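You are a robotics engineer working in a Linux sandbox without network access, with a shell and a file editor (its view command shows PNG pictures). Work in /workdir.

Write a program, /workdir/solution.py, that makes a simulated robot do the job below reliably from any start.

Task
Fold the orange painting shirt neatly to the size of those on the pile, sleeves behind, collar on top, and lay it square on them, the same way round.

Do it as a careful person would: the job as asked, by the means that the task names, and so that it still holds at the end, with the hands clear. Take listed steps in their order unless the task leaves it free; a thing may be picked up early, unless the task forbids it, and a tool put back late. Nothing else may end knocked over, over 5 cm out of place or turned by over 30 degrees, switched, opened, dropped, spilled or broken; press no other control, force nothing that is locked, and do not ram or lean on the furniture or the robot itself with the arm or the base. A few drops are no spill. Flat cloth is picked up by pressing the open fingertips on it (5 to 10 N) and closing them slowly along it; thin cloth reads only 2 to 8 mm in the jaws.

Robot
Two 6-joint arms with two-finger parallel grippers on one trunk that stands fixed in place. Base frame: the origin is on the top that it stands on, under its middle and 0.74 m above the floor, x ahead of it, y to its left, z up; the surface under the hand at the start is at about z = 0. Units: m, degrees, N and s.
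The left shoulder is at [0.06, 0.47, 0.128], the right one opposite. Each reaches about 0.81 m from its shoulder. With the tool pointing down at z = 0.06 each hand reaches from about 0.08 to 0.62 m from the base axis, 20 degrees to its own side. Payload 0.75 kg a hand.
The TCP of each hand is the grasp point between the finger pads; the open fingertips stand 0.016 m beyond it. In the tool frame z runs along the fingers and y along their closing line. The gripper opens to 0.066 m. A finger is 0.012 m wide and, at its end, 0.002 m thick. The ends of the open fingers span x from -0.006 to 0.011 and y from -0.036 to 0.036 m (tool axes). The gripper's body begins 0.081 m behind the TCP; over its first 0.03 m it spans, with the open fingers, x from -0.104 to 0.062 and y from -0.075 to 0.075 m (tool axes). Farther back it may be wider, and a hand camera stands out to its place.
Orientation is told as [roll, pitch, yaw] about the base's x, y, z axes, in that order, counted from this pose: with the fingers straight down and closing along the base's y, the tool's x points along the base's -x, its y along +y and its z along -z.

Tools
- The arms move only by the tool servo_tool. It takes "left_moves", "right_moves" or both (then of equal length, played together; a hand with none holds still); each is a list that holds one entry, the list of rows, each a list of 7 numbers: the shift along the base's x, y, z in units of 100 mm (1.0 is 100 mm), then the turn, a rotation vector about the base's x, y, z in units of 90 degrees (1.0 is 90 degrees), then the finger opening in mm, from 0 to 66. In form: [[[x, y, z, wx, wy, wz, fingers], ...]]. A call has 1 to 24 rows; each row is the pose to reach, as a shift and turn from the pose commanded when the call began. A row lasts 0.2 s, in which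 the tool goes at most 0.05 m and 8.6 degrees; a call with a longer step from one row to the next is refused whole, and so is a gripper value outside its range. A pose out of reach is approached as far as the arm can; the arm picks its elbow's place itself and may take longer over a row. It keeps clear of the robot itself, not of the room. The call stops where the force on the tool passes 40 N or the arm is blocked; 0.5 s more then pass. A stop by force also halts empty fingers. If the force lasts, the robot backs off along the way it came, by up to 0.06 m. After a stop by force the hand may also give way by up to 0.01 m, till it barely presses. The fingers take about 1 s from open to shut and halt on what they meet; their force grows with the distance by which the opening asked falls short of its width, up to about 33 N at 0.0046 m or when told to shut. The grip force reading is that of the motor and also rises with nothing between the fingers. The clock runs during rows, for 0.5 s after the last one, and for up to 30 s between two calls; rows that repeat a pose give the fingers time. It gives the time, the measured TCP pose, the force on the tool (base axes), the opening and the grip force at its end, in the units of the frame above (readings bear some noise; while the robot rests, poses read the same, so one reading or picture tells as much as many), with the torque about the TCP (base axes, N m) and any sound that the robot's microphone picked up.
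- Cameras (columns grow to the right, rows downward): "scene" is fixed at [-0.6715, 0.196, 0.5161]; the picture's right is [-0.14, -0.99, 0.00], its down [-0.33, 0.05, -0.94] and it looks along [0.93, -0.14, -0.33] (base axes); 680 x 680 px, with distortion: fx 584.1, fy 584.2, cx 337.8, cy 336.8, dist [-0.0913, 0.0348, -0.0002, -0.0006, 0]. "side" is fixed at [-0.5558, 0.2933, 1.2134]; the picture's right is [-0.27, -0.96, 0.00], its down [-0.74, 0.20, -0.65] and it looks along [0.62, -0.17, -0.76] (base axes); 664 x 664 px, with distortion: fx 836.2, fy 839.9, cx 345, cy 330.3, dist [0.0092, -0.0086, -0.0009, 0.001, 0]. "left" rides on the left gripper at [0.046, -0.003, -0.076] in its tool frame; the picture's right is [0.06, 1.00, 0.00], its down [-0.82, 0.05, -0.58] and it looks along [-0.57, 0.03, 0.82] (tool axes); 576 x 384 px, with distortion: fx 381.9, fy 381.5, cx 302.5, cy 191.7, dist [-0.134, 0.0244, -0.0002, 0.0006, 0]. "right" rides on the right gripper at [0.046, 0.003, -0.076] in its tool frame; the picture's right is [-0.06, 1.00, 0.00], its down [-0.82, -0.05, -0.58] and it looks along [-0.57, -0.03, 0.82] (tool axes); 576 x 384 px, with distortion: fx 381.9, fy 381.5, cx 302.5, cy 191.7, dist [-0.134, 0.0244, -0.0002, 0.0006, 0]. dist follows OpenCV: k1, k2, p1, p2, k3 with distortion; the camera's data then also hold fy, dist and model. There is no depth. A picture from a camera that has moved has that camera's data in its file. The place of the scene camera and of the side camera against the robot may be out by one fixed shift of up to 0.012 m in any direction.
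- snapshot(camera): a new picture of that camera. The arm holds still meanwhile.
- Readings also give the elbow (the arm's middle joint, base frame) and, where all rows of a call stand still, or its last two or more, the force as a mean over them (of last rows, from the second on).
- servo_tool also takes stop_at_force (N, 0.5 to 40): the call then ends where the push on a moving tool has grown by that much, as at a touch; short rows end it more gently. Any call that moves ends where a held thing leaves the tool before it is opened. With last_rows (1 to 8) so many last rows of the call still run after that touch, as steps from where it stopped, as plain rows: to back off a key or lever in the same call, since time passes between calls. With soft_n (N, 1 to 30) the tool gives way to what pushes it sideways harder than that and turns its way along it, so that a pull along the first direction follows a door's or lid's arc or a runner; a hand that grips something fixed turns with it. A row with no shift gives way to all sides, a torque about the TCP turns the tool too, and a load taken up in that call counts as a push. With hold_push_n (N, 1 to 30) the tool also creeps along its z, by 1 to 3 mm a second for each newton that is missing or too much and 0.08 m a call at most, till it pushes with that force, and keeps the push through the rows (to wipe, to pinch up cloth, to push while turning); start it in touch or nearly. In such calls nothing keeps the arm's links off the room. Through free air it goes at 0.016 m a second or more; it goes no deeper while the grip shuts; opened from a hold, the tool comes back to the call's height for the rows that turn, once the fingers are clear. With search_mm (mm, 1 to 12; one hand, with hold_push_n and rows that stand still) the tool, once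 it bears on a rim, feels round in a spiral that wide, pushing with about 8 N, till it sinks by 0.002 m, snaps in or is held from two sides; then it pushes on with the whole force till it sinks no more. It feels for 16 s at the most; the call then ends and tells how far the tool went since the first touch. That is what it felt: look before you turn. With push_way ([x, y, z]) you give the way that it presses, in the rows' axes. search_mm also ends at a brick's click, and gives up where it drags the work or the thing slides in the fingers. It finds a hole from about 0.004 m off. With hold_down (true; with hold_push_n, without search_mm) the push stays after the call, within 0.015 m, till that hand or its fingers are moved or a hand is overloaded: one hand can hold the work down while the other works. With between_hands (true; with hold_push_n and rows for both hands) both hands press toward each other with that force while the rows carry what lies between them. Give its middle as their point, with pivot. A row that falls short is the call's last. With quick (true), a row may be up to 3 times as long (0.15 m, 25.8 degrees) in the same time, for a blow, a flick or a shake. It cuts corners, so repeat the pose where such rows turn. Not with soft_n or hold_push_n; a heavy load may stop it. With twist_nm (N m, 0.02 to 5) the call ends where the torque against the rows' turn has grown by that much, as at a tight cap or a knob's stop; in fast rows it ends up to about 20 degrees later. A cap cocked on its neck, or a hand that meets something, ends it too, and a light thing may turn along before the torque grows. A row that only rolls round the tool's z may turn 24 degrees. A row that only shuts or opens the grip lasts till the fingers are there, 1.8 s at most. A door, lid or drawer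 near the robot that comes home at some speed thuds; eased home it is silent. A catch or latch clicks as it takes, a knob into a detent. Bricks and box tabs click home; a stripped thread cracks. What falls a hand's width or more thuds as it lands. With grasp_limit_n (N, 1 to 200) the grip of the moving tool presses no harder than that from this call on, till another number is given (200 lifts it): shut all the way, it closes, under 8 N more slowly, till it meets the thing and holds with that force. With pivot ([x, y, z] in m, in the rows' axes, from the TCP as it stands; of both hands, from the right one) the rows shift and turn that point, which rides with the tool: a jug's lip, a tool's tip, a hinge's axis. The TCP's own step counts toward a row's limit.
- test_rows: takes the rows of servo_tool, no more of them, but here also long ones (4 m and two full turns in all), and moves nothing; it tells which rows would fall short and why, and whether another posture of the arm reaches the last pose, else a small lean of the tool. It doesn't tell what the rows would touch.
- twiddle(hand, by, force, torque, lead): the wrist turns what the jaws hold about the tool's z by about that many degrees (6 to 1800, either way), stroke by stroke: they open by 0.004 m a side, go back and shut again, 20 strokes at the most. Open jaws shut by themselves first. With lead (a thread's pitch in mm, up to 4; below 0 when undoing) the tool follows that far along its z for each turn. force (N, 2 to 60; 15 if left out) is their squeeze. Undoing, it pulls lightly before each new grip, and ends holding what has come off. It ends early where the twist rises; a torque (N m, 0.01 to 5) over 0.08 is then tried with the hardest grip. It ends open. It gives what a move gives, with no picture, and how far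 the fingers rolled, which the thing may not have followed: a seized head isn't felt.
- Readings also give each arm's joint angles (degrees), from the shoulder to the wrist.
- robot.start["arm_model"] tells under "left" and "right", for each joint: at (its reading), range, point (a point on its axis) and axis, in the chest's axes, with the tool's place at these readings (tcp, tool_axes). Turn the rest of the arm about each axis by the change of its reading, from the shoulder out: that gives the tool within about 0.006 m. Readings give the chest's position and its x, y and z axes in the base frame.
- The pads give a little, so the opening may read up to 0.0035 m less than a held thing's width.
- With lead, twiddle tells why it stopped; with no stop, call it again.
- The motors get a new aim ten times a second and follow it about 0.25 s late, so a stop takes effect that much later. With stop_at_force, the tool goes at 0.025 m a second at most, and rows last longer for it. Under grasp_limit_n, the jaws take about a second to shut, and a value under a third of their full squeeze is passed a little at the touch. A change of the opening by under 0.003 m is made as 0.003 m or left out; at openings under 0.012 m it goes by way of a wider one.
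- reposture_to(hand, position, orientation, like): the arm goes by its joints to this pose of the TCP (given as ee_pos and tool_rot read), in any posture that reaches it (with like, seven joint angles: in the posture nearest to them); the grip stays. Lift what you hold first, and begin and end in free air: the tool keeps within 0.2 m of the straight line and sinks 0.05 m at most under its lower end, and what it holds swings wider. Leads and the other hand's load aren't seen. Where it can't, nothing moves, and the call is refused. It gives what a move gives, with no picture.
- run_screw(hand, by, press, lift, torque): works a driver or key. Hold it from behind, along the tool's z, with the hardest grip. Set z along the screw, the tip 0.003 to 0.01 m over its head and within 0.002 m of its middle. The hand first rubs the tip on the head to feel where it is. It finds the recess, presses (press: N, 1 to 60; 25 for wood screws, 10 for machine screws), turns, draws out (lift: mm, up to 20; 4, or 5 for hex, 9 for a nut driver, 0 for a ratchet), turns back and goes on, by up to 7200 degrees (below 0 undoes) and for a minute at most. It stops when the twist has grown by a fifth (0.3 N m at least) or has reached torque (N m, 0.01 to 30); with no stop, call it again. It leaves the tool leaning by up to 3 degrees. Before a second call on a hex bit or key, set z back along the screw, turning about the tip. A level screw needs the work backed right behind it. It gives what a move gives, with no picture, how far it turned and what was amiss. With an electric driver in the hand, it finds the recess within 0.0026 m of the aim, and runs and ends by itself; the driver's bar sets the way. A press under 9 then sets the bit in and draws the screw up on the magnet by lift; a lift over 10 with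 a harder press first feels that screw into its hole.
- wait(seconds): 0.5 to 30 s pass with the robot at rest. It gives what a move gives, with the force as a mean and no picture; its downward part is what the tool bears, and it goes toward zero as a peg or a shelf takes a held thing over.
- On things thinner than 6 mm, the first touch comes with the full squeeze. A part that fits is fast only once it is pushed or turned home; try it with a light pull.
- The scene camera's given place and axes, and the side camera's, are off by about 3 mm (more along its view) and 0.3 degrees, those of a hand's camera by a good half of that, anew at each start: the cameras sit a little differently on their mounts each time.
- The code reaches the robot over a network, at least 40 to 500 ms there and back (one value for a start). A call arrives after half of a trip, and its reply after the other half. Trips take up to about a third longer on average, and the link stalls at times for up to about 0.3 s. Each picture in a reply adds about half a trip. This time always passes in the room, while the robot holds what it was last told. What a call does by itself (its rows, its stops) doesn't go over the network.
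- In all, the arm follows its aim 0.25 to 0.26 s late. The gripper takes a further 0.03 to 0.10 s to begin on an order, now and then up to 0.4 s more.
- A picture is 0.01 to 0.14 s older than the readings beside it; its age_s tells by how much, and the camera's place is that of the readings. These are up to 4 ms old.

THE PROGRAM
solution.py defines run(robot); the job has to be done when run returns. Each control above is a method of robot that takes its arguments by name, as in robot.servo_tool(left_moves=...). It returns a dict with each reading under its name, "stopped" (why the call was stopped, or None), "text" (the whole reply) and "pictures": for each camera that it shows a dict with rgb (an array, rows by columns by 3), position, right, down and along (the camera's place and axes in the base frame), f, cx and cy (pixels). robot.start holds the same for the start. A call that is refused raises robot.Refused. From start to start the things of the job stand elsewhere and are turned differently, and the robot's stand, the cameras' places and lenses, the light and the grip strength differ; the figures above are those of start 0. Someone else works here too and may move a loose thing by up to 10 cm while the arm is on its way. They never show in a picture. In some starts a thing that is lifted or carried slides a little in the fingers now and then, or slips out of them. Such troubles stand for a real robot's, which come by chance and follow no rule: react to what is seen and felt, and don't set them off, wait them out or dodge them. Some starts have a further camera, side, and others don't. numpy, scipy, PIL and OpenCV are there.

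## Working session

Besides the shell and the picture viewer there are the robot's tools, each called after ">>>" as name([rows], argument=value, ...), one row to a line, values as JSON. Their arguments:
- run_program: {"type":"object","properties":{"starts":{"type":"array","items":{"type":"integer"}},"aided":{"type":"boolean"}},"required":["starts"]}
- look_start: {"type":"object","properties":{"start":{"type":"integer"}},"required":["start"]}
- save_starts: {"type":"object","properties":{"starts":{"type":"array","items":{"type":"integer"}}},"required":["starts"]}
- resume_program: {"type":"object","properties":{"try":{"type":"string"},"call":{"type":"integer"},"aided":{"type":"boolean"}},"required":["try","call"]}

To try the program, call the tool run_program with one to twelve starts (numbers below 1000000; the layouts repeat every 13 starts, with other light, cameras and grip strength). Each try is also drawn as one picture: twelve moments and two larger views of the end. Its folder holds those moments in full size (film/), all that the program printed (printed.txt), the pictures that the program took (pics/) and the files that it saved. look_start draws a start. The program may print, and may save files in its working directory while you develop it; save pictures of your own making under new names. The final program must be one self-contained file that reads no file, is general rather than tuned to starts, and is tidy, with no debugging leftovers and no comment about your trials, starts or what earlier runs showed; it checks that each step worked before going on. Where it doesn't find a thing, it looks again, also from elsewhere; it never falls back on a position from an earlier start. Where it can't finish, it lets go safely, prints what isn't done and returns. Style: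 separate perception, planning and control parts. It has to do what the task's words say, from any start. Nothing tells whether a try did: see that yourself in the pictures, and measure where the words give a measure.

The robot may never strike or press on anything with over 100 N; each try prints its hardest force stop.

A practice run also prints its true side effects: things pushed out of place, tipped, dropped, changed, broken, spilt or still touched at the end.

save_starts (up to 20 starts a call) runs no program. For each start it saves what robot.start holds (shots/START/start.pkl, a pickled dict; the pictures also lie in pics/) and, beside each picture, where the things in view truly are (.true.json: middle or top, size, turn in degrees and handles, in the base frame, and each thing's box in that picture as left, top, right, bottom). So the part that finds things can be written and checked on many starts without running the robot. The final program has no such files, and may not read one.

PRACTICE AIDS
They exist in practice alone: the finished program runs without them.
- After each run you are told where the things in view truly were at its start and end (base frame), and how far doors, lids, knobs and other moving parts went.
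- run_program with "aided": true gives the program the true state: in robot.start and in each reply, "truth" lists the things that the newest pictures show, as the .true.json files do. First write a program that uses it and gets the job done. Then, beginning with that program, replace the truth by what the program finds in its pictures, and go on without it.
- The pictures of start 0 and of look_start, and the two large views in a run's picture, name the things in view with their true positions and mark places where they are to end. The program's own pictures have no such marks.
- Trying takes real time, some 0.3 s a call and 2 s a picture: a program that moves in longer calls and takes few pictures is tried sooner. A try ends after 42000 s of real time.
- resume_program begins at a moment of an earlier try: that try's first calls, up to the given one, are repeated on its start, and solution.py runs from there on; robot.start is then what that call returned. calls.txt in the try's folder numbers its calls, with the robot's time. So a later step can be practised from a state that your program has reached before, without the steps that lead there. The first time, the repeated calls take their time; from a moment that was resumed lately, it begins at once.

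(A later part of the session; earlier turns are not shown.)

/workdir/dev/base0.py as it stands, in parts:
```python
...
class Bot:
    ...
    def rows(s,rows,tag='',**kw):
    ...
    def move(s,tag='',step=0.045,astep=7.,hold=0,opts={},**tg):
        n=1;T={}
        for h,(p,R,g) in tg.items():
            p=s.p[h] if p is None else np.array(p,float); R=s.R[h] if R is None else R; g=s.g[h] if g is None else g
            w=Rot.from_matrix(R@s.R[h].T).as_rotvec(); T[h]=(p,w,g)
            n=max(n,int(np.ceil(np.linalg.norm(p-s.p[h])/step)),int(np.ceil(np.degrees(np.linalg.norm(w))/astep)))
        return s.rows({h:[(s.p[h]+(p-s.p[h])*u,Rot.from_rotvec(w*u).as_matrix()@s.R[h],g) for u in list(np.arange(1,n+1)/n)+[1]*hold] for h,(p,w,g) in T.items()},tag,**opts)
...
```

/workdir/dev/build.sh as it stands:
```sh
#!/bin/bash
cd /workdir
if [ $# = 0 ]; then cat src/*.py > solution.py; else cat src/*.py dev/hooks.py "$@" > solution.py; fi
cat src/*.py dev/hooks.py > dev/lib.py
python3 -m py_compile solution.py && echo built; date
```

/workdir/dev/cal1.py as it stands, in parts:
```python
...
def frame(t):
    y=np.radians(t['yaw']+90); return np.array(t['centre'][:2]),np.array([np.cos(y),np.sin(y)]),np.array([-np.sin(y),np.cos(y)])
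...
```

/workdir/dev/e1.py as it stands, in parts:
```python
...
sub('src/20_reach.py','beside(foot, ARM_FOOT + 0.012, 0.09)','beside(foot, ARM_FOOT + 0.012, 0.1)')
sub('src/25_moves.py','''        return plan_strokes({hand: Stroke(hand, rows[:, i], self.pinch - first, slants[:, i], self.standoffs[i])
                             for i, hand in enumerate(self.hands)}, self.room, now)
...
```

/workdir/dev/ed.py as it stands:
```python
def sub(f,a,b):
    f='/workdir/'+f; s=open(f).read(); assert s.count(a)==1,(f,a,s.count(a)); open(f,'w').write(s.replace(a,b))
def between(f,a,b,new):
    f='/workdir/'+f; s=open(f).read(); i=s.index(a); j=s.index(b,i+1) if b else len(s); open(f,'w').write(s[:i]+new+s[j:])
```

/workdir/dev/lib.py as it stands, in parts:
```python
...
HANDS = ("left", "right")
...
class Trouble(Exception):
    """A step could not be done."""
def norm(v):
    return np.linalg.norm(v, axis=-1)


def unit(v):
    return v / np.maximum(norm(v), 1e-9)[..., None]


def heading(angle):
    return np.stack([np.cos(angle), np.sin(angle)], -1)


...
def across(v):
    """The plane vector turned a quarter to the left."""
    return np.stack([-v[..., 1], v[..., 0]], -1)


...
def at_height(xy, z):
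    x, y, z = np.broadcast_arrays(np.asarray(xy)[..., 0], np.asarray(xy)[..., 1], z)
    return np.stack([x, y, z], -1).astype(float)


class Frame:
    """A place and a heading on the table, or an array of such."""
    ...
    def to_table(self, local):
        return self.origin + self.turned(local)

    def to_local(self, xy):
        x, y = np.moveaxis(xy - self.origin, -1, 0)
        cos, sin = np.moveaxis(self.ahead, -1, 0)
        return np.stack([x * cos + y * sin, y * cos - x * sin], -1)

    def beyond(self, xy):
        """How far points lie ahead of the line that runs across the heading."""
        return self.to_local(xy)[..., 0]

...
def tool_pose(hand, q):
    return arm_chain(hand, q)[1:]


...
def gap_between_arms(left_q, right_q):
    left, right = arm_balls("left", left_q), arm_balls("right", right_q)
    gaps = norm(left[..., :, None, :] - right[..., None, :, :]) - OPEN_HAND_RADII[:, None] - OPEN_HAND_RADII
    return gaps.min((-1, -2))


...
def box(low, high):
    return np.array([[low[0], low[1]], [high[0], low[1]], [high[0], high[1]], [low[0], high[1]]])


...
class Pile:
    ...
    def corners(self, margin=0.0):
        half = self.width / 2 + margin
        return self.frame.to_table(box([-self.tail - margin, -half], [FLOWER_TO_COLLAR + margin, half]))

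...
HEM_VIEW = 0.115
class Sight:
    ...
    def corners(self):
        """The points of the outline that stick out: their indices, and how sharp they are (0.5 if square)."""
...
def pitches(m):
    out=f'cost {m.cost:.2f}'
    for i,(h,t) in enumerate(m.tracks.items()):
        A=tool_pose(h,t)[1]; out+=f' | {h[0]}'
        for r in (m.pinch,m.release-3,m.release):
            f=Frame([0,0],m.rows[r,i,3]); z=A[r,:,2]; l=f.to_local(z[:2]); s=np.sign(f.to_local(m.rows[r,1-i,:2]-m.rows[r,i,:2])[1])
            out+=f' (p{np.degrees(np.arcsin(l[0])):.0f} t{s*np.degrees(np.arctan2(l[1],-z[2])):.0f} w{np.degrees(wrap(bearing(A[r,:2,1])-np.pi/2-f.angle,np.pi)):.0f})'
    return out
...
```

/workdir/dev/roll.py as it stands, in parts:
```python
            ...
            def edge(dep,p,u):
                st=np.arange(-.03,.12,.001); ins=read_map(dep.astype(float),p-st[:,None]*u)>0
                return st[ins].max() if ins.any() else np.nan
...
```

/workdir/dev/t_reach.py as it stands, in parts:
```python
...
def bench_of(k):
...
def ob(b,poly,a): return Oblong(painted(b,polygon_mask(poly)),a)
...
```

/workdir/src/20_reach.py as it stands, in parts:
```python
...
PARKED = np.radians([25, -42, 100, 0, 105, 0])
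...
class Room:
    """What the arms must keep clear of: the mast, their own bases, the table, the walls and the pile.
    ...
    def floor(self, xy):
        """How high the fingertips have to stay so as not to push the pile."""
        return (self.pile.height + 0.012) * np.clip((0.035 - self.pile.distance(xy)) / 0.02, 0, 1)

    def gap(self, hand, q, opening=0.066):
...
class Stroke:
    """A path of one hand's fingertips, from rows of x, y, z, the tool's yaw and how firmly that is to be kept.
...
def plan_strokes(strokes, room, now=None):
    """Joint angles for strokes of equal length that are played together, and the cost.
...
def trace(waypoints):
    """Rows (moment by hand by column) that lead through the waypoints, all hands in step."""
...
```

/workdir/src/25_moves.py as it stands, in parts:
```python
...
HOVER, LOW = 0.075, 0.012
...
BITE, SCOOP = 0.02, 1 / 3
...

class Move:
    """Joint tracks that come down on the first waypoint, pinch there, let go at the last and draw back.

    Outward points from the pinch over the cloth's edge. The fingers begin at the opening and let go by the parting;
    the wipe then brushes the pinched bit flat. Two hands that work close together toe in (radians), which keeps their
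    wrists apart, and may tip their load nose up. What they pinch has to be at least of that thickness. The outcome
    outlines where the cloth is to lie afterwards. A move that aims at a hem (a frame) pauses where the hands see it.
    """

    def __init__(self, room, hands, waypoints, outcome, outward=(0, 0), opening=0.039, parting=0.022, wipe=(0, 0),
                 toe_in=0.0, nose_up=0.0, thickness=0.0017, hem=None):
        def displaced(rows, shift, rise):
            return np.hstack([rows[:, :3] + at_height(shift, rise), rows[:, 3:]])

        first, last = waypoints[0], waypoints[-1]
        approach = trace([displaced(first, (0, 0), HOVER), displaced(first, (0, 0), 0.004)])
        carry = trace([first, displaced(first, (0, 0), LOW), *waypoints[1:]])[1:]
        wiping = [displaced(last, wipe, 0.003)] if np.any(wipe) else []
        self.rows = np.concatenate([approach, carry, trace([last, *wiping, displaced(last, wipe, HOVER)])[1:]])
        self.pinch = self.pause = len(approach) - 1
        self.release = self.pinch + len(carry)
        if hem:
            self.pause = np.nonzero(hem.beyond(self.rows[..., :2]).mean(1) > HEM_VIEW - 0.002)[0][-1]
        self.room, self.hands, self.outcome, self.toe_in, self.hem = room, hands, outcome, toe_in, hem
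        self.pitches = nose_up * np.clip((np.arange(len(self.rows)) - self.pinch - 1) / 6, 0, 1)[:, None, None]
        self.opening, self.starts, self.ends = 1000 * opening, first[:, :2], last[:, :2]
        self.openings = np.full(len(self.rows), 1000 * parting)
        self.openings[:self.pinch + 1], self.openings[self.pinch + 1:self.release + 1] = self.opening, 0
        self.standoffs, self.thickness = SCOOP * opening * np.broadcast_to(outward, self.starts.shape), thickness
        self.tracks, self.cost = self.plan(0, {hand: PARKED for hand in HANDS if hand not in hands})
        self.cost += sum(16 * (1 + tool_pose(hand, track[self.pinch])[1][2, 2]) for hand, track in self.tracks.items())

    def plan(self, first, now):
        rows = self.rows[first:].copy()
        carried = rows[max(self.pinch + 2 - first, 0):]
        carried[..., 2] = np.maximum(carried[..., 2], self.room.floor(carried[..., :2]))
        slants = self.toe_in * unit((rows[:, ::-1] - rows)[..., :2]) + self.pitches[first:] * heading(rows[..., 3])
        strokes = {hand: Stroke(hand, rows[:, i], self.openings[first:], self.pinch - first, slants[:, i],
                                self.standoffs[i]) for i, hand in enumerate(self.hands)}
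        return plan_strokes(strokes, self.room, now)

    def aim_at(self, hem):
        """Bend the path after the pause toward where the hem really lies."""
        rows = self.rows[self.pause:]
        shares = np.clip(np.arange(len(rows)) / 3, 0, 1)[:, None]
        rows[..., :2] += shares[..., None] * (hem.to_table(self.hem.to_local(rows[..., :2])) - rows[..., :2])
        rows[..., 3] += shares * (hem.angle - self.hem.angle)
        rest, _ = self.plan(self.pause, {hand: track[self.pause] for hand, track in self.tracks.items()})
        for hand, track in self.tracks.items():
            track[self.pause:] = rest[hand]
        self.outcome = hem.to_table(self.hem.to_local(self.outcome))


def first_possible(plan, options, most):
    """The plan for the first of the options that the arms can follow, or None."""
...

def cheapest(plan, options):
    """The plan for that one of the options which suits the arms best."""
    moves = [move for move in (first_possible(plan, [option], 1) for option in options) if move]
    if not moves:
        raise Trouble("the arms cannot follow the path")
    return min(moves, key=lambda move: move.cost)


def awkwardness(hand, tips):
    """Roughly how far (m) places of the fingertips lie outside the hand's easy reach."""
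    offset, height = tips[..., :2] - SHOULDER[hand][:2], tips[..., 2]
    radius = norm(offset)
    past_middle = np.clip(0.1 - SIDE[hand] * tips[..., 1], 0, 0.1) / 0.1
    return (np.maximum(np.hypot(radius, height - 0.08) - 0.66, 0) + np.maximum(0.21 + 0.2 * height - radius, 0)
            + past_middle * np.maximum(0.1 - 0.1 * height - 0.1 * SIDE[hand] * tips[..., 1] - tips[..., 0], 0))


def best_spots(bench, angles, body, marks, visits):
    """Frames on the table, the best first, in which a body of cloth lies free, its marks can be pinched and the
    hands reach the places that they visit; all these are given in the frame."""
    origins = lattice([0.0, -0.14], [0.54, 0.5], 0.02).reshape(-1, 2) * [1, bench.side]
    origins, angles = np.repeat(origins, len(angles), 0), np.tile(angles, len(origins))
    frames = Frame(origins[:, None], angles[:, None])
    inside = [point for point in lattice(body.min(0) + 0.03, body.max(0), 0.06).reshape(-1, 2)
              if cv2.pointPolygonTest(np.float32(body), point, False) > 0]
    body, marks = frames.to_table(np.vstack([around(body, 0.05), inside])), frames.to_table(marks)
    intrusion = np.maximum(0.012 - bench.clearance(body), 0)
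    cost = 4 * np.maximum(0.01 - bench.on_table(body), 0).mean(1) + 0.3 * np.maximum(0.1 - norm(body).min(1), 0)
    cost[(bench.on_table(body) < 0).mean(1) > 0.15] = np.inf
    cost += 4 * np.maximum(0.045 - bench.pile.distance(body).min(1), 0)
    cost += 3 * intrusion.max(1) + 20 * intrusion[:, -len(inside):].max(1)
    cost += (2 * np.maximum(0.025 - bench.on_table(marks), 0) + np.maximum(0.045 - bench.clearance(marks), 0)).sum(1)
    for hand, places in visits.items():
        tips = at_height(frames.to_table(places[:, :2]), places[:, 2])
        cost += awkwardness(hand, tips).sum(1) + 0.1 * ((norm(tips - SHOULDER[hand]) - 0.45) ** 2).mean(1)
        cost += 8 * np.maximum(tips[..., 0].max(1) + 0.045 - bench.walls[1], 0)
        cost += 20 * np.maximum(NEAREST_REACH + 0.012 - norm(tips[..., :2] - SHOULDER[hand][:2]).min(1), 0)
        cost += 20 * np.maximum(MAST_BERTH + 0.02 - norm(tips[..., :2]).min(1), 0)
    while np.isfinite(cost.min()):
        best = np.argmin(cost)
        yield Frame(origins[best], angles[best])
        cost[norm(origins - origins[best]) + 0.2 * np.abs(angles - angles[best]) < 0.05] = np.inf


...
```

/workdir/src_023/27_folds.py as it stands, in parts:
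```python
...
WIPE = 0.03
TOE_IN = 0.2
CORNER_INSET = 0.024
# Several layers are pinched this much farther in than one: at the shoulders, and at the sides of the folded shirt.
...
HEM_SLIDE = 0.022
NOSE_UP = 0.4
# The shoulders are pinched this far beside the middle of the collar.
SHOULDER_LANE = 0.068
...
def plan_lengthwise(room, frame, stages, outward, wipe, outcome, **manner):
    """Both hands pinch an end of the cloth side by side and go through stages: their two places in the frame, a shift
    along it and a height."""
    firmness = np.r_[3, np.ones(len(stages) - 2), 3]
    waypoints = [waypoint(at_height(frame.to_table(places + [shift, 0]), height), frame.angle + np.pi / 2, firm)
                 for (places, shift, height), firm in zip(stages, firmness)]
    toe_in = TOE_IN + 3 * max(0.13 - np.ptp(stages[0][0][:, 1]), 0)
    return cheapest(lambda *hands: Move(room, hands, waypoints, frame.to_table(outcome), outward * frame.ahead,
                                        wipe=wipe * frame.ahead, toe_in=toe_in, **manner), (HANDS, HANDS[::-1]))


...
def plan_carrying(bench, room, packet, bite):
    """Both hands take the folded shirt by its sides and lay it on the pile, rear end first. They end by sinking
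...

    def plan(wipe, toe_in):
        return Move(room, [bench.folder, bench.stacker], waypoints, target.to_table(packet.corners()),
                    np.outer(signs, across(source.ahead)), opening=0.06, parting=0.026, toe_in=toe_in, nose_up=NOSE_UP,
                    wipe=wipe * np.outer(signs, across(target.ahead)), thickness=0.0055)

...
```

```bash
cd /workdir/dev; cat > e2.py <<'EOF'
from ed import *
sub('src/25_moves.py','+ 0.3 * np.maximum(0.1 - norm(body).min(1), 0)','+ 1.2 * np.maximum(0.1 - norm(body).min(1), 0)')
EOF
python3 e2.py; ./build.sh dev/x9.py; ./tr.sh
```

```text
built
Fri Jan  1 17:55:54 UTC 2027
  
0 lay [ .28 -0.02] 100.0  tow .24 .78 | r .55 t12 .41 t12 | l .52 t12 .74 t54 tw-11  fold h .20 gap .011 1.55 | r .61 t22 .49 t16 | l .41 t11 .53 t11  refold 1.06 | l .57 t11 .55 t11 | r .45 t16 .46 t16  carry 2.77 | l (p-17 t11 w0) (p8 t14 w7) (p8 t13 w4) | r (p15 t11 w0) (p38 t13 w2) (p38 t13 w2)  clear .03  
1 lay [ .22 -0.12] 90.0  tow .17 1.32 | r .42 t12 .30 t12 | l .59 t19 .73 t55 tw-11  fold h .12 gap .046 1.57 | r .60 t21 .41 t6 | l .42 t11 .58 t11  refold .75 | r .43 t11 .44 t11 | l .58 t12 .57 t6  carry 3.77 | l (p-1 t11 w-0) (p17 t30 w-8) (p17 t28 w-7) | r (p-27 t13 w-3) (p-2 t8 w9) (p-16 t2 w14)  clear .04  
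2 lay [0.24 .08] -100.0  tow .19 1.12 | r .57 t17 .73 t53 tw8 | l .48 t12 .36 t12  fold h .12 gap .049 1.09 | r .38 t11 .55 t11 | l .60 t17 .43 t6  refold 3.54 | l .39 t30 .41 t16 | r .59 t1 .58 t26  carry 3.03 | r (p-13 t23 w-0) (p16 t37 w-8) (p17 t30 w-7) | l (p-5 t23 w0) (p17 t24 w5) (p17 t24 w5)  clear .02  
3 lay [ .26 -0.12] 95.0  tow .16 1.79 | r .45 t12 .35 t12 | l .60 t22 .74 t56 tw-12  fold h .12 gap .044 1.54 | r .60 t22 .41 t16 | l .42 t11 .60 t13  refold 2.20 | r .45 t11 .46 t11 | l .60 t26 .59 t17  carry 3.24 | l (p3 t11 w-0) (p5 t61 w-12) (p10 t53 w-12) | r (p-26 t11 w-0) (p18 t12 w2) (p18 t12 w2)  clear .01  
4 lay [ .26 -0.06] 95.0  tow .22 .77 | r .50 t12 .36 t12 | l .54 t12 .74 t54 tw-12  fold h .20 gap .049 2.09 | r .60 t26 .48 t11 | l .42 t11 .53 t11  refold .65 | l .57 t10 .55 t11 | r .44 t11 .45 t11  carry 3.09 | l (p-16 t11 w0) (p28 t23 w-6) (p33 t29 w-9) | r (p15 t11 w0) (p41 t17 w12) (p38 t15 w9)  clear .04  
5 lay [0.24 .06] -100.0  tow .21 .76 | r .55 t12 .73 t53 tw9 | l .49 t12 .37 t12  fold h .12 gap .030 .84 | r .39 t11 .55 t11 | l .60 t13 .44 t6  refold 2.38 | l .40 t18 .42 t11 | r .59 t1 .58 t26  carry 3.81 | r (p-13 t23 w-0) (p-6 t52 w-0) (p6 t41 w-3) | l (p-10 t23 w0) (p-5 t17 w14) (p-9 t5 w31)  clear .03  
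6 lay [0.24 .08] -100.0  tow .19 1.12 | r .57 t17 .73 t53 tw8 | l .48 t12 .36 t12  fold h .12 gap .045 1.09 | r .38 t11 .56 t11 | l .60 t17 .42 t11  refold 2.56 | l .38 t18 .40 t11 | r .60 t2 tw7 .59 t28 tw-4  carry 2.82 | r (p-8 t23 w-0) (p8 t49 w-9) (p13 t39 w-8) | l (p-5 t23 w0) (p22 t24 w5) (p22 t24 w5)  clear .02  
7 lay [ .24 -0.08] 95.0  tow .20 .77 | r .47 t12 .34 t12 | l .56 t12 .74 t54 tw-11  fold h .16 gap .048 1.55 | r .60 t22 .45 t6 | l .41 t11 .55 t11  refold 3.96 | l .59 t6 .57 t31 tw7 | r .41 t26 .42 t16  carry 2.79 | l (p-12 t11 w0) (p11 t32 w-7) (p13 t25 w-5) | r (p20 t11 w0) (p27 t12 w2) (p18 t12 w2)  clear .02  
8 lay [ .26 -0.12] 95.0  tow .16 1.79 | r .45 t12 .35 t12 | l .60 t22 .74 t56 tw-12  fold h .12 gap .047 1.55 | r .60 t22 .41 t16 | l .42 t11 .60 t13  refold 2.89 | r .45 t11 .46 t11 | l .61 t31 tw-7 .59 t18  carry 3.30 | l (p4 t11 w-0) (p23 t48 w-13) (p25 t45 w-12) | r (p-26 t11 w-0) (p18 t12 w2) (p18 t12 w2)  clear .02  
9 lay [ .22 -0.12] 90.0  tow .17 1.32 | r .42 t12 .30 t12 | l .59 t19 .73 t55 tw-11  fold h .12 gap .046 1.57 | r .60 t21 .41 t6 | l .42 t11 .58 t11  refold 1.10 | r .43 t11 .44 t11 | l .59 t17 .57 t6  carry 3.69 | l (p-1 t11 w-0) (p37 t43 w-14) (p41 t48 w-17) | r (p-27 t13 w-3) (p18 t12 w2) (p18 t12 w2)  clear .03  
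10 lay [ .26 -0.06] 95.0  tow .22 .77 | r .50 t12 .36 t12 | l .54 t12 .74 t54 tw-12  fold h .18 gap .050 2.09 | r .61 t26 .47 t11 | l .42 t11 .55 t11  refold 3.39 | l .58 t9 .57 t26 | r .43 t15 .44 t11  carry 2.40 | l (p-12 t11 w0) (p0 t45 w-6) (p6 t35 w-6) | r (p10 t13 w10) (p23 t12 w2) (p23 t12 w2)  clear .01  
11 lay [0.26 .04] -100.0  tow .23 .77 | r .53 t12 .74 t54 tw10 | l .52 t12 .38 t12  fold h .20 gap .048 1.21 | r .40 t11 .51 t11 | l .60 t18 .49 t12  refold .73 | l .45 t11 .47 t11 | r .55 t11 .54 t11  carry 4.56 | r (p-23 t23 w-0) (p17 t24 w-5) (p17 t24 w-5) | l (p-18 t23 w0) (p17 t24 w5) (p17 t24 w5)  clear .02  
12 lay [0.26 .02] -110.0  tow .23 1.08 | r .52 t12 .73 t49 tw9 | l .55 t12 .43 t12  fold h .12 gap .028 2.10 | r .36 t11 .58 t11 | l .60 t26 .41 t26  refold 3.09 | r .61 t14 tw-10 .59 t13 | l .50 t28 .51 t16  carry 3.07 | r (p-0 t23 w-0) (p7 t43 w-4) (p17 t32 w-5) | l (p-12 t23 w-0) (p3 t23 w5) (p4 t24 w2)  clear .03
```

```bash
cd /workdir/dev; cat > e3.py <<'EOF'
from ed import *
sub('src/25_moves.py','+ 1.2 * np.maximum(0.1 - norm(body).min(1), 0)','+ 0.3 * np.maximum(0.1 - norm(body).min(1), 0)')
between('src/25_moves.py','class Move:','    def aim_at','''class Move:
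    """Joint tracks that come down on the first waypoint, pinch there, let go at the last and draw back.

    Outward points from the pinch over the cloth's edge. The fingers begin at the opening and let go by the parting;
    the wipe then brushes the pinched bit flat. What they pinch has to be at least of that thickness. The tilts (at the
    pinch and later, by hand) are two angles: the toe toward the other hand, which keeps the wrists apart, and the pitch
    along the waypoint's yaw. The outcome outlines where the cloth is to lie afterwards. A move that aims at a hem
    (a frame) pauses where the hands see it.
    """

    def __init__(self, room, hands, waypoints, outcome, outward=(0, 0), opening=0.039, parting=0.022, wipe=(0, 0),
                 thickness=0.0017, tilts=0.0, hem=None):
        def displaced(rows, shift, rise):
            return np.hstack([rows[:, :3] + at_height(shift, rise), rows[:, 3:]])

        first, last = waypoints[0], waypoints[-1]
        approach = trace([displaced(first, (0, 0), HOVER), displaced(first, (0, 0), 0.004)])
        carry = trace([first, displaced(first, (0, 0), LOW), *waypoints[1:]])[1:]
        wiping = [displaced(last, wipe, 0.003)] if np.any(wipe) else []
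        self.rows = np.concatenate([approach, carry, trace([last, *wiping, displaced(last, wipe, HOVER)])[1:]])
        self.pinch = self.pause = len(approach) - 1
        self.release = self.pinch + len(carry)
        if hem:
            self.pause = np.nonzero(hem.beyond(self.rows[..., :2]).mean(1) > HEM_VIEW - 0.002)[0][-1]
        self.room, self.hands, self.outcome, self.thickness, self.hem = room, hands, outcome, thickness, hem
        self.opening, self.starts, self.ends = 1000 * opening, first[:, :2], last[:, :2]
        self.standoffs = SCOOP * opening * np.broadcast_to(outward, self.starts.shape)
        since = np.arange(len(self.rows)) - self.pinch
        self.openings = 1000 * np.select([since <= 0, since > len(carry)], [opening, parting])
        before, after = np.broadcast_to(tilts, (2, len(hands), 2))
        self.tilts = before + np.clip((since - 1) / 9, 0, 1)[:, None, None] * (after - before)
        self.tracks, self.cost = self.plan(0, {hand: PARKED for hand in HANDS if hand not in hands})

    def plan(self, first, now):
        rows, (toes, pitches) = self.rows[first:].copy(), np.split(self.tilts[first:], 2, -1)
        carried = rows[max(self.pinch + 2 - first, 0):]
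        carried[..., 2] = np.maximum(carried[..., 2], self.room.floor(carried[..., :2]))
        slants = toes * unit((rows[:, ::-1] - rows)[..., :2]) + pitches * heading(rows[..., 3])
        strokes = {hand: Stroke(hand, rows[:, i], self.openings[first:], self.pinch - first, slants[:, i],
                                self.standoffs[i]) for i, hand in enumerate(self.hands)}
        return plan_strokes(strokes, self.room, now)

    def fingers(self, row):
        """The way that each hand's fingers point at a row: along its yaw, across it and up."""
        ways = np.array([tool_pose(hand, self.tracks[hand][row])[1][:, 2] for hand in self.hands])
        return at_height(Frame([0, 0], self.rows[row, :, 3]).to_local(ways[:, :2]), ways[:, 2])

''')
between('src/25_moves.py','def cheapest','def awkwardness','''def cheapest(plan, options, flaw):
    """The plan for that one of the options which suits the arms best, counting a flaw (a function of the move)."""
    moves = [move for move in (first_possible(plan, [option], 1) for option in options) if move]
    if not moves:
        raise Trouble("the arms cannot follow the path")
    return min(moves, key=lambda move: move.cost + flaw(move))


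''')
sub('src/27_folds.py','''    toe_in = TOE_IN + 3 * max(0.13 - np.ptp(stages[0][0][:, 1]), 0)
    return cheapest(lambda *hands: Move(room, hands, waypoints, frame.to_table(outcome), outward * frame.ahead,
                                        wipe=wipe * frame.ahead, toe_in=toe_in, **manner), (HANDS, HANDS[::-1]))
''','''    toe = 0.2 + 3 * max(0.13 - np.ptp(stages[0][0][:, 1]), 0)
    return cheapest(lambda *hands: Move(room, hands, waypoints, frame.to_table(outcome), outward * frame.ahead,
                                        wipe=wipe * frame.ahead, tilts=(toe, 0), **manner),
                    (HANDS, HANDS[::-1]), lambda move: 16 * (1 + move.fingers(move.pinch)[:, 2]).sum())
''')
sub('src/27_folds.py','TOE_IN = 0.2\n','')
sub('src/27_folds.py','NOSE_UP = 0.4\n','''# The hands tip the folded shirt up by this angle as they carry it, so that its collar does not droop and roll under.
NOSE_UP = 0.7
''')
between('src/27_folds.py','    def plan(wipe, toe_in):',None,'''    def plan(opening, wipe, toe, pitch):
        tilts = [[(0.4, pitch - NOSE_UP)] * 2, [(0.4 + toe, pitch), (0.4 - toe, pitch)]]
        return Move(room, [bench.folder, bench.stacker], waypoints, target.to_table(packet.corners()),
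                    np.outer(signs, across(source.ahead)), opening, parting=0.026, tilts=tilts,
                    wipe=wipe * np.outer(signs, across(target.ahead)), thickness=0.0055)

    def flaw(move):
        tipped = np.arcsin(move.fingers(move.release - 1)[:, 0]) - np.arcsin(move.fingers(move.pinch)[:, 0])
        return 8 * ((tipped - NOSE_UP) ** 2).sum()

    def best_tilted(opening, wipe):
        return cheapest(plan, itertools.product([opening], [wipe], (0, 0.3), (0.55, 0.35, 0.15)), flaw)

    return first_possible(best_tilted, ((0.06, 0.02), (0.06, 0.01), (0.046, 0.01), (0.046, 0)), 4)
''')
EOF
python3 e3.py; ./build.sh dev/x9.py
cat > t26.py <<'EOF'
from t_reach import *
import itertools
def packet_at(b,x,a):
    f=Frame([x,.02*b.side*-1],a); f=Frame(f.to_table([-.15,0]),a)
    p=ob(b,f.to_table(box([0,-.094],[.235,.094])),a); p.handles=np.array([[.148,-.092],[.148,.092]]); return p
if __name__=='__main__':
  for k in map(int,sys.argv[1:]):
    b=bench_of(k); room=Room(*b.walls,b.pile)
    for x in (.17,.19,.21,.25):
        t=time.time(); m=plan_carrying(b,room,packet_at(b,x,np.radians(-90*b.side-(10 if k in(5,12) else 5))),BITE)
        print(k,x,f'{time.time()-t:.0f}s',m and f'o{m.opening:.0f} {m.tilts[-1,1]} '+pitches(m))
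EOF
export OMP_NUM_THREADS=1 OPENBLAS_NUM_THREADS=1; ./py t26.py 0 1 2 3 4 5 6 > /tmp/a.txt 2>&1 & ./py t26.py 7 8 9 10 11 12 > /tmp/b.txt 2>&1; wait; cat /tmp/a.txt /tmp/b.txt
```

```text
built
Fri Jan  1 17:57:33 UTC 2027
0 0.17 3s o60 [0.4  0.55] cost 1.73 | l (p-5 t23 w2) (p26 t25 w-7) (p26 t25 w-7) | r (p26 t4 w-29) (p40 t27 w7) (p40 t27 w7)
0 0.19 3s o60 [0.4  0.35] cost 1.08 | l (p-5 t23 w4) (p15 t23 w-4) (p15 t23 w-4) | r (p-48 t22 w2) (p19 t24 w4) (p19 t24 w4)
0 0.21 3s o60 [0.4  0.35] cost 1.08 | l (p-3 t23 w4) (p15 t23 w-4) (p15 t23 w-4) | r (p-44 t26 w-4) (p19 t24 w4) (p19 t24 w4)
0 0.25 3s o60 [0.4  0.35] cost 1.31 | l (p5 t22 w4) (p15 t23 w-4) (p15 t23 w-4) | r (p-28 t25 w-4) (p19 t24 w4) (p19 t24 w4)
1 0.17 3s o60 [0.4  0.15] cost 2.08 | l (p-9 t23 w7) (p6 t34 w-4) (p6 t33 w-4) | r (p29 t1 w-21) (p46 t16 w-9) (p54 t-19 w-30)
1 0.19 3s o60 [0.4  0.55] cost 1.47 | l (p-3 t23 w2) (p21 t29 w-8) (p21 t27 w-8) | r (p-52 t25 w-2) (p-14 t13 w15) (p-17 t2 w25)
1 0.21 3s o60 [0.1  0.55] cost 1.12 | l (p0 t23 w2) (p19 t42 w-13) (p19 t42 w-13) | r (p-42 t24 w-2) (p16 t5 w4) (p1 t-1 w12)
1 0.25 3s o60 [0.1  0.55] cost 1.32 | l (p6 t23 w2) (p19 t42 w-13) (p19 t42 w-13) | r (p-27 t24 w-2) (p16 t5 w4) (p1 t-1 w12)
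2 0.17 3s o60 [0.1  0.55] cost 0.50 | r (p-23 t19 w-15) (p24 t43 w-13) (p24 t43 w-13) | l (p-13 t23 w-2) (p26 t6 w2) (p26 t6 w2)
2 0.19 3s o60 [0.4  0.35] cost 0.18 | r (p-23 t24 w4) (p14 t37 w-7) (p15 t31 w-6) | l (p-24 t24 w-4) (p15 t23 w4) (p15 t23 w4)
2 0.21 3s o60 [0.4  0.35] cost 0.08 | r (p-23 t24 w4) (p14 t37 w-7) (p15 t31 w-6) | l (p-24 t24 w-4) (p15 t23 w4) (p15 t23 w4)
2 0.25 3s o60 [0.4  0.35] cost 0.05 | r (p-19 t24 w4) (p19 t37 w-7) (p20 t31 w-6) | l (p-24 t24 w-4) (p15 t23 w4) (p15 t23 w4)
3 0.17 3s o60 [0.1  0.55] cost 2.17 | l (p-5 t23 w2) (p11 t66 w-28) (p15 t57 w-21) | r (p26 t4 w-29) (p47 t-6 w-25) (p52 t-13 w-25)
3 0.19 3s o60 [0.4  0.55] cost 2.09 | l (p-3 t23 w2) (p9 t65 w-24) (p13 t56 w-19) | r (p-31 t7 w35) (p26 t25 w7) (p26 t25 w7)
3 0.21 3s o60 [0.4  0.55] cost 1.98 | l (p0 t23 w2) (p9 t65 w-24) (p13 t56 w-19) | r (p-30 t10 w31) (p26 t25 w7) (p26 t25 w7)
3 0.25 3s o60 [0.4  0.55] cost 2.09 | l (p6 t23 w2) (p9 t65 w-24) (p13 t56 w-19) | r (p-28 t12 w30) (p26 t25 w7) (p26 t25 w7)
4 0.17 3s o60 [0.1  0.55] cost 1.70 | l (p-5 t23 w2) (p24 t43 w-13) (p24 t43 w-13) | r (p26 t4 w-29) (p36 t7 w2) (p36 t7 w2)
4 0.19 3s o60 [0.4  0.15] cost 1.34 | l (p-6 t23 w7) (p20 t36 w-7) (p25 t42 w-11) | r (p-49 t26 w-1) (p13 t23 w2) (p13 t23 w2)
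4 0.21 3s o60 [0.4  0.15] cost 1.33 | l (p-1 t22 w7) (p20 t36 w-7) (p25 t42 w-11) | r (p-45 t28 w-7) (p13 t23 w2) (p13 t23 w2)
4 0.25 3s o60 [0.4  0.35] cost 1.53 | l (p5 t22 w4) (p25 t31 w-7) (p30 t37 w-10) | r (p-28 t25 w-4) (p19 t24 w4) (p19 t24 w4)
5 0.17 3s o60 [0.1  0.55] cost 0.58 | r (p-18 t22 w-5) (p-0 t64 w-29) (p11 t54 w-23) | l (p-13 t23 w-2) (p26 t6 w2) (p17 t5 w4)
5 0.19 3s o60 [0.1  0.15] cost 0.37 | r (p-22 t24 w7) (p-5 t54 w-8) (p6 t43 w-3) | l (p-31 t25 w-7) (p9 t6 w0) (p7 t6 w0)
5 0.21 3s o60 [0.1  0.35] cost 0.33 | r (p-19 t24 w4) (p0 t60 w-15) (p8 t49 w-7) | l (p-19 t24 w-4) (p20 t6 w1) (p10 t6 w1)
5 0.25 3s o60 [0.1  0.35] cost 0.33 | r (p-19 t24 w4) (p0 t60 w-15) (p8 t49 w-7) | l (p-19 t24 w-4) (p20 t6 w1) (p10 t6 w1)
6 0.17 3s o60 [0.4  0.55] cost 0.48 | r (p-23 t19 w-15) (p14 t53 w-14) (p20 t43 w-12) | l (p-13 t23 w-2) (p26 t25 w7) (p26 t25 w7)
6 0.19 3s o60 [0.4  0.55] cost 0.20 | r (p-23 t24 w2) (p14 t53 w-14) (p20 t43 w-12) | l (p-13 t23 w-2) (p26 t25 w7) (p26 t25 w7)
6 0.21 3s o60 [0.4  0.55] cost 0.11 | r (p-23 t24 w2) (p14 t53 w-14) (p20 t43 w-12) | l (p-13 t23 w-2) (p26 t25 w7) (p26 t25 w7)
6 0.25 3s o60 [0.1  0.35] cost 0.07 | r (p-19 t24 w4) (p15 t51 w-10) (p18 t42 w-9) | l (p-24 t24 w-4) (p15 t6 w1) (p15 t6 w1)
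7 0.17 3s o60 [0.4  0.55] cost 1.97 | l (p-5 t23 w2) (p20 t33 w-10) (p21 t26 w-7) | r (p26 t4 w-29) (p21 t26 w-2) (p26 t26 w-9)
7 0.19 3s o60 [0.4  0.35] cost 1.15 | l (p-5 t23 w4) (p9 t32 w-6) (p10 t26 w-5) | r (p-48 t22 w2) (p18 t24 w-3) (p20 t24 w-13)
7 0.21 3s o60 [0.4  0.55] cost 1.18 | l (p0 t23 w2) (p20 t33 w-10) (p21 t26 w-7) | r (p-42 t24 w-2) (p21 t26 w-2) (p26 t26 w-9)
7 0.25 3s o60 [0.4  0.55] cost 1.39 | l (p6 t23 w2) (p20 t33 w-10) (p21 t26 w-7) | r (p-27 t24 w-2) (p21 t26 w-2) (p26 t26 w-9)
8 0.17 3s o60 [0.4  0.55] cost 2.14 | l (p-5 t23 w2) (p25 t49 w-17) (p26 t45 w-15) | r (p26 t4 w-29) (p51 t16 w-16) (p53 t10 w-24)
8 0.19 3s o60 [0.1  0.55] cost 1.03 | l (p-3 t23 w2) (p23 t49 w-16) (p24 t44 w-14) | r (p-50 t25 w-2) (p25 t6 w2) (p27 t6 w2)
8 0.21 3s o60 [0.1  0.55] cost 1.02 | l (p0 t23 w2) (p23 t49 w-16) (p24 t44 w-14) | r (p-42 t24 w-2) (p25 t6 w2) (p27 t6 w2)
8 0.25 3s o60 [0.1  0.55] cost 1.20 | l (p6 t23 w2) (p28 t50 w-16) (p29 t46 w-14) | r (p-27 t24 w-2) (p25 t6 w2) (p27 t6 w2)
9 0.17 3s o60 [0.1  0.55] cost 1.59 | l (p-5 t23 w2) (p30 t46 w-14) (p32 t52 w-18) | r (p26 t4 w-29) (p31 t6 w2) (p26 t6 w2)
9 0.19 3s o60 [0.1  0.15] cost 1.16 | l (p-6 t23 w7) (p15 t54 w-12) (p22 t60 w-18) | r (p-49 t26 w-1) (p9 t6 w0) (p9 t6 w0)
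9 0.21 3s o60 [0.4  0.55] cost 1.17 | l (p0 t23 w2) (p38 t43 w-14) (p40 t49 w-17) | r (p-42 t24 w-2) (p25 t25 w6) (p19 t25 w1)
9 0.25 3s o60 [0.4  0.55] cost 1.42 | l (p6 t23 w2) (p38 t43 w-14) (p40 t49 w-17) | r (p-27 t24 w-2) (p25 t25 w6) (p19 t25 w1)
10 0.17 3s o60 [0.4  0.55] cost 2.43 | l (p-5 t23 w2) (p9 t50 w-13) (p15 t40 w-11) | r (p-28 t6 w40) (p21 t24 w7) (p21 t24 w7)
10 0.19 3s o60 [0.4  0.55] cost 2.15 | l (p-3 t23 w2) (p9 t50 w-13) (p15 t40 w-11) | r (p-31 t7 w35) (p21 t24 w7) (p21 t24 w7)
10 0.21 3s o60 [0.4  0.55] cost 2.04 | l (p0 t23 w2) (p9 t50 w-13) (p15 t40 w-11) | r (p-30 t10 w31) (p21 t24 w7) (p21 t24 w7)
10 0.25 3s o60 [0.1  0.55] cost 1.26 | l (p6 t23 w2) (p12 t52 w-17) (p19 t42 w-13) | r (p-27 t24 w-2) (p19 t8 w-7) (p27 t8 w-13)
11 0.17 3s o60 [0.1  0.55] cost 0.53 | r (p-23 t19 w-16) (p19 t42 w-13) (p19 t42 w-13) | l (p-13 t23 w-2) (p26 t6 w2) (p26 t6 w2)
11 0.19 3s o60 [0.4  0.35] cost 0.18 | r (p-23 t24 w4) (p15 t23 w-4) (p15 t23 w-4) | l (p-19 t24 w-4) (p19 t24 w4) (p19 t24 w4)
11 0.21 3s o60 [0.4  0.35] cost 0.07 | r (p-23 t24 w4) (p15 t23 w-4) (p15 t23 w-4) | l (p-19 t24 w-4) (p19 t24 w4) (p19 t24 w4)
11 0.25 3s o60 [0.4  0.35] cost 0.04 | r (p-19 t24 w4) (p19 t24 w-4) (p19 t24 w-4) | l (p-19 t24 w-4) (p19 t24 w4) (p19 t24 w4)
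12 0.17 3s o60 [0.1  0.55] cost 0.36 | r (p-18 t22 w-5) (p18 t56 w-15) (p25 t44 w-13) | l (p-13 t23 w-2) (p26 t6 w2) (p25 t6 w2)
12 0.19 3s o60 [0.1  0.35] cost 0.19 | r (p-19 t24 w4) (p12 t49 w-8) (p18 t42 w-9) | l (p-19 t24 w-4) (p20 t6 w1) (p20 t6 w1)
12 0.21 3s o60 [0.1  0.35] cost 0.13 | r (p-19 t24 w4) (p12 t49 w-8) (p18 t42 w-9) | l (p-19 t24 w-4) (p20 t6 w1) (p20 t6 w1)
12 0.25 3s o60 [0.1  0.35] cost 0.12 | r (p-19 t24 w4) (p12 t49 w-8) (p18 t42 w-9) | l (p-19 t24 w-4) (p20 t6 w1) (p20 t6 w1)
```

```bash
cd /workdir/dev; cat > t29.py <<'EOF'
from t26 import *
for k,x in ((0,.21),(0,.25),(2,.21)):
    b=bench_of(k); room=Room(*b.walls,b.pile)
    m=plan_carrying(b,room,packet_at(b,x,np.radians(-90*b.side-5)),BITE); print(k,x,pitches(m),m.tilts[0,0])
    for r in list(range(0,12,1))+list(range(12,len(m.rows),4)):
        q={h:t[r] for h,t in m.tracks.items()}
        print(r,'arms',gap_between_arms(q['left'],q['right']).round(3),*[f"{h} room {room.gap(h,q[h],m.openings[r]/1e3):.3f} {np.degrees(q[h]).round().astype(int)}" for h in q],np.degrees(np.arcsin(m.fingers(r)[:,0])).round())
EOF
./py t29.py
```

```text
0 0.21 cost 1.08 | l (p-3 t23 w4) (p15 t23 w-4) (p15 t23 w-4) | r (p-44 t26 w-4) (p19 t24 w4) (p19 t24 w4) [ 0.4  -0.35]
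0 arms 0.084 left room 0.122 [ 58  53  33  21 104 -29] right room 0.018 [ 91   6 125 -83  23  73] [  4. -44.]
1 arms 0.084 left room 0.086 [ 58  57  33  19 102 -31] right room 0.014 [ 91  11 127 -99  23  91] [  1. -44.]
2 arms 0.084 left room 0.050 [ 59  64  25  17 106 -30] right room 0.009 [  91   17  128 -114   25  107] [ -3. -44.]
3 arms 0.043 left room 0.061 [ 62  59  33  15 103 -30] right room 0.023 [  88   15  128 -115   23  105] [ -4. -44.]
4 arms 0.042 left room 0.100 [ 62  54  35  16 103 -28] right room 0.037 [ 87   8 125 -73  20  60] [ -3. -38.]
5 arms 0.042 left room 0.139 [ 61  51  35  17 104 -26] right room 0.051 [ 88   4 117 -40  31  23] [ -1. -31.]
6 arms 0.042 left room 0.164 [ 61  46  36  19 104 -22] right room 0.058 [ 88   3 108 -27  47   7] [  2. -21.]
7 arms 0.043 left room 0.164 [ 61  45  31  21 107 -18] right room 0.063 [ 89   4  98 -23  63  -2] [  4. -12.]
8 arms 0.044 left room 0.163 [ 60  42  30  23 107 -13] right room 0.067 [ 90   7  87 -22  79  -9] [ 7. -3.]
9 arms 0.042 left room 0.163 [ 62  42  30  24 106  -2] right room 0.051 [ 92   5  88 -23  84 -17] [4. 5.]
10 arms 0.042 left room 0.163 [64 33 44 22 94  7] right room 0.036 [ 94   1  92 -25  86 -26] [ 6. 10.]
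11 arms 0.045 left room 0.165 [67 25 57 19 81 17] right room 0.035 [ 96  -4  98 -28  87 -33] [10. 15.]
12 arms 0.041 left room 0.168 [72 20 66 12 70 30] right room 0.049 [ 99  -9 104 -31  85 -40] [14. 20.]
16 arms 0.046 left room 0.065 [ 92  33  45 -18  80  97] right room 0.110 [ 91 -41 128 -19  68 -92] [14. 19.]
20 arms 0.045 left room 0.121 [ 82  31  63 -16  63  92] right room 0.095 [  62  -31  138   -5   43 -122] [15. 19.]
24 arms 0.045 left room 0.095 [ 74  36  71 -14  49  87] right room 0.078 [  48  -12  141   12   20 -149] [15. 19.]
0 0.25 cost 1.31 | l (p5 t22 w4) (p15 t23 w-4) (p15 t23 w-4) | r (p-28 t25 w-4) (p19 t24 w4) (p19 t24 w4) [ 0.4  -0.35]
0 arms 0.085 left room 0.121 [ 53  55  30  23 101 -32] right room 0.050 [ 86  10 112 -42  34  29] [ 10. -29.]
1 arms 0.085 left room 0.086 [ 53  57  32  22  98 -34] right room 0.032 [ 86  14 114 -49  29  37] [  8. -29.]
2 arms 0.085 left room 0.051 [ 54  62  29  20  99 -34] right room 0.017 [ 86  19 115 -54  27  44] [  5. -28.]
3 arms 0.043 left room 0.063 [ 57  59  33  16  99 -34] right room 0.034 [ 83  18 112 -45  30  33] [  1. -24.]
4 arms 0.042 left room 0.103 [ 58  54  36  16  98 -32] right room 0.052 [ 83  16 105 -32  43  16] [  3. -17.]
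5 arms 0.041 left room 0.142 [ 58  50  35  16 100 -29] right room 0.066 [ 84  14  99 -26  55   6] [  4. -11.]
6 arms 0.04 left room 0.164 [ 58  46  36  18  99 -26] right room 0.074 [ 84  12  94 -24  65  -1] [ 6. -7.]
7 arms 0.041 left room 0.164 [ 58  46  30  20 104 -21] right room 0.083 [ 85  11  88 -23  75  -7] [ 8. -2.]
8 arms 0.043 left room 0.163 [ 57  43  29  23 104 -17] right room 0.090 [ 86  11  82 -23  84 -13] [11.  2.]
9 arms 0.041 left room 0.163 [ 59  42  29  25 104  -5] right room 0.080 [ 87   6  87 -24  85 -21] [7. 7.]
10 arms 0.042 left room 0.162 [61 37 37 23 98  6] right room 0.061 [ 90   1  92 -25  85 -29] [ 6. 11.]
11 arms 0.045 left room 0.164 [64 27 53 19 83 15] right room 0.053 [ 93  -4  98 -28  85 -36] [10. 15.]
12 arms 0.041 left room 0.168 [70 21 64 12 71 28] right room 0.060 [ 95 -10 104 -31  84 -43] [14. 20.]
16 arms 0.046 left room 0.065 [ 92  33  45 -18  80  97] right room 0.110 [ 91 -41 128 -19  68 -92] [14. 19.]
20 arms 0.045 left room 0.121 [ 82  31  63 -16  63  92] right room 0.095 [  62  -31  138   -5   43 -122] [15. 19.]
24 arms 0.045 left room 0.095 [ 74  36  71 -14  49  87] right room 0.078 [  48  -12  141   12   20 -149] [15. 19.]
2 0.21 cost 0.08 | r (p-23 t24 w4) (p14 t37 w-7) (p15 t31 w-6) | l (p-24 t24 w-4) (p15 t23 w4) (p15 t23 w4) [ 0.4  -0.35]
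0 arms 0.084 right room 0.024 [ 90  52  37 -22 112   1] left room 0.114 [ 51  32  76  36  74 -54] [-20. -24.]
1 arms 0.084 right room 0.019 [ 90  55  40 -21 109   3] left room 0.079 [ 51  34  79  37  69 -58] [-21. -24.]
2 arms 0.084 right room 0.008 [ 90  59  39 -21 108   4] left room 0.043 [ 51  37  81  38  65 -61] [-23. -24.]
3 arms 0.044 right room 0.024 [ 88  60  35 -22 111   1] left room 0.051 [ 52  34  85  38  64 -60] [-24. -24.]
4 arms 0.044 right room 0.042 [ 88  53  40 -23 107  -1] left room 0.091 [ 52  31  81  33  70 -52] [-20. -20.]
5 arms 0.045 right room 0.049 [ 88  47  44 -24 104  -3] left room 0.131 [ 53  29  76  29  78 -44] [-16. -16.]
6 arms 0.045 right room 0.057 [ 88  42  46 -24 102  -6] left room 0.164 [ 53  28  70  25  87 -37] [-12. -12.]
7 arms 0.045 right room 0.068 [ 87  38  46 -24 100  -9] left room 0.164 [ 53  29  62  23  96 -31] [-7. -7.]
8 arms 0.045 right room 0.081 [ 87  34  45 -23  99 -13] left room 0.164 [ 52  29  54  22 104 -26] [-3. -4.]
9 arms 0.043 right room 0.100 [ 84  31  50 -21  89 -22] left room 0.164 [ 50  28  55  21 108 -19] [1. 2.]
10 arms 0.043 right room 0.124 [ 81  28  53 -16  82 -32] left room 0.165 [ 46  25  57  21 110 -14] [6. 6.]
11 arms 0.045 right room 0.151 [ 77  27  53  -9  76 -43] left room 0.166 [ 43  24  59  21 113  -9] [10. 10.]
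12 arms 0.042 right room 0.163 [ 71  32  46   3  75 -62] left room 0.169 [ 37  20  66  22 112  -3] [15. 15.]
16 arms 0.061 right room 0.163 [  63   40   46   26   52 -110] left room 0.185 [19  2 94 24 96  7] [10. 15.]
20 arms 0.053 right room 0.144 [  71   46   44   20   57 -100] left room 0.120 [ 22 -11 124  25  80   2] [14. 15.]
24 arms 0.086 right room 0.095 [ 76  51  43  17  62 -94] left room 0.045 [ 18 -14 142  26  68  -7] [15. 15.]
```

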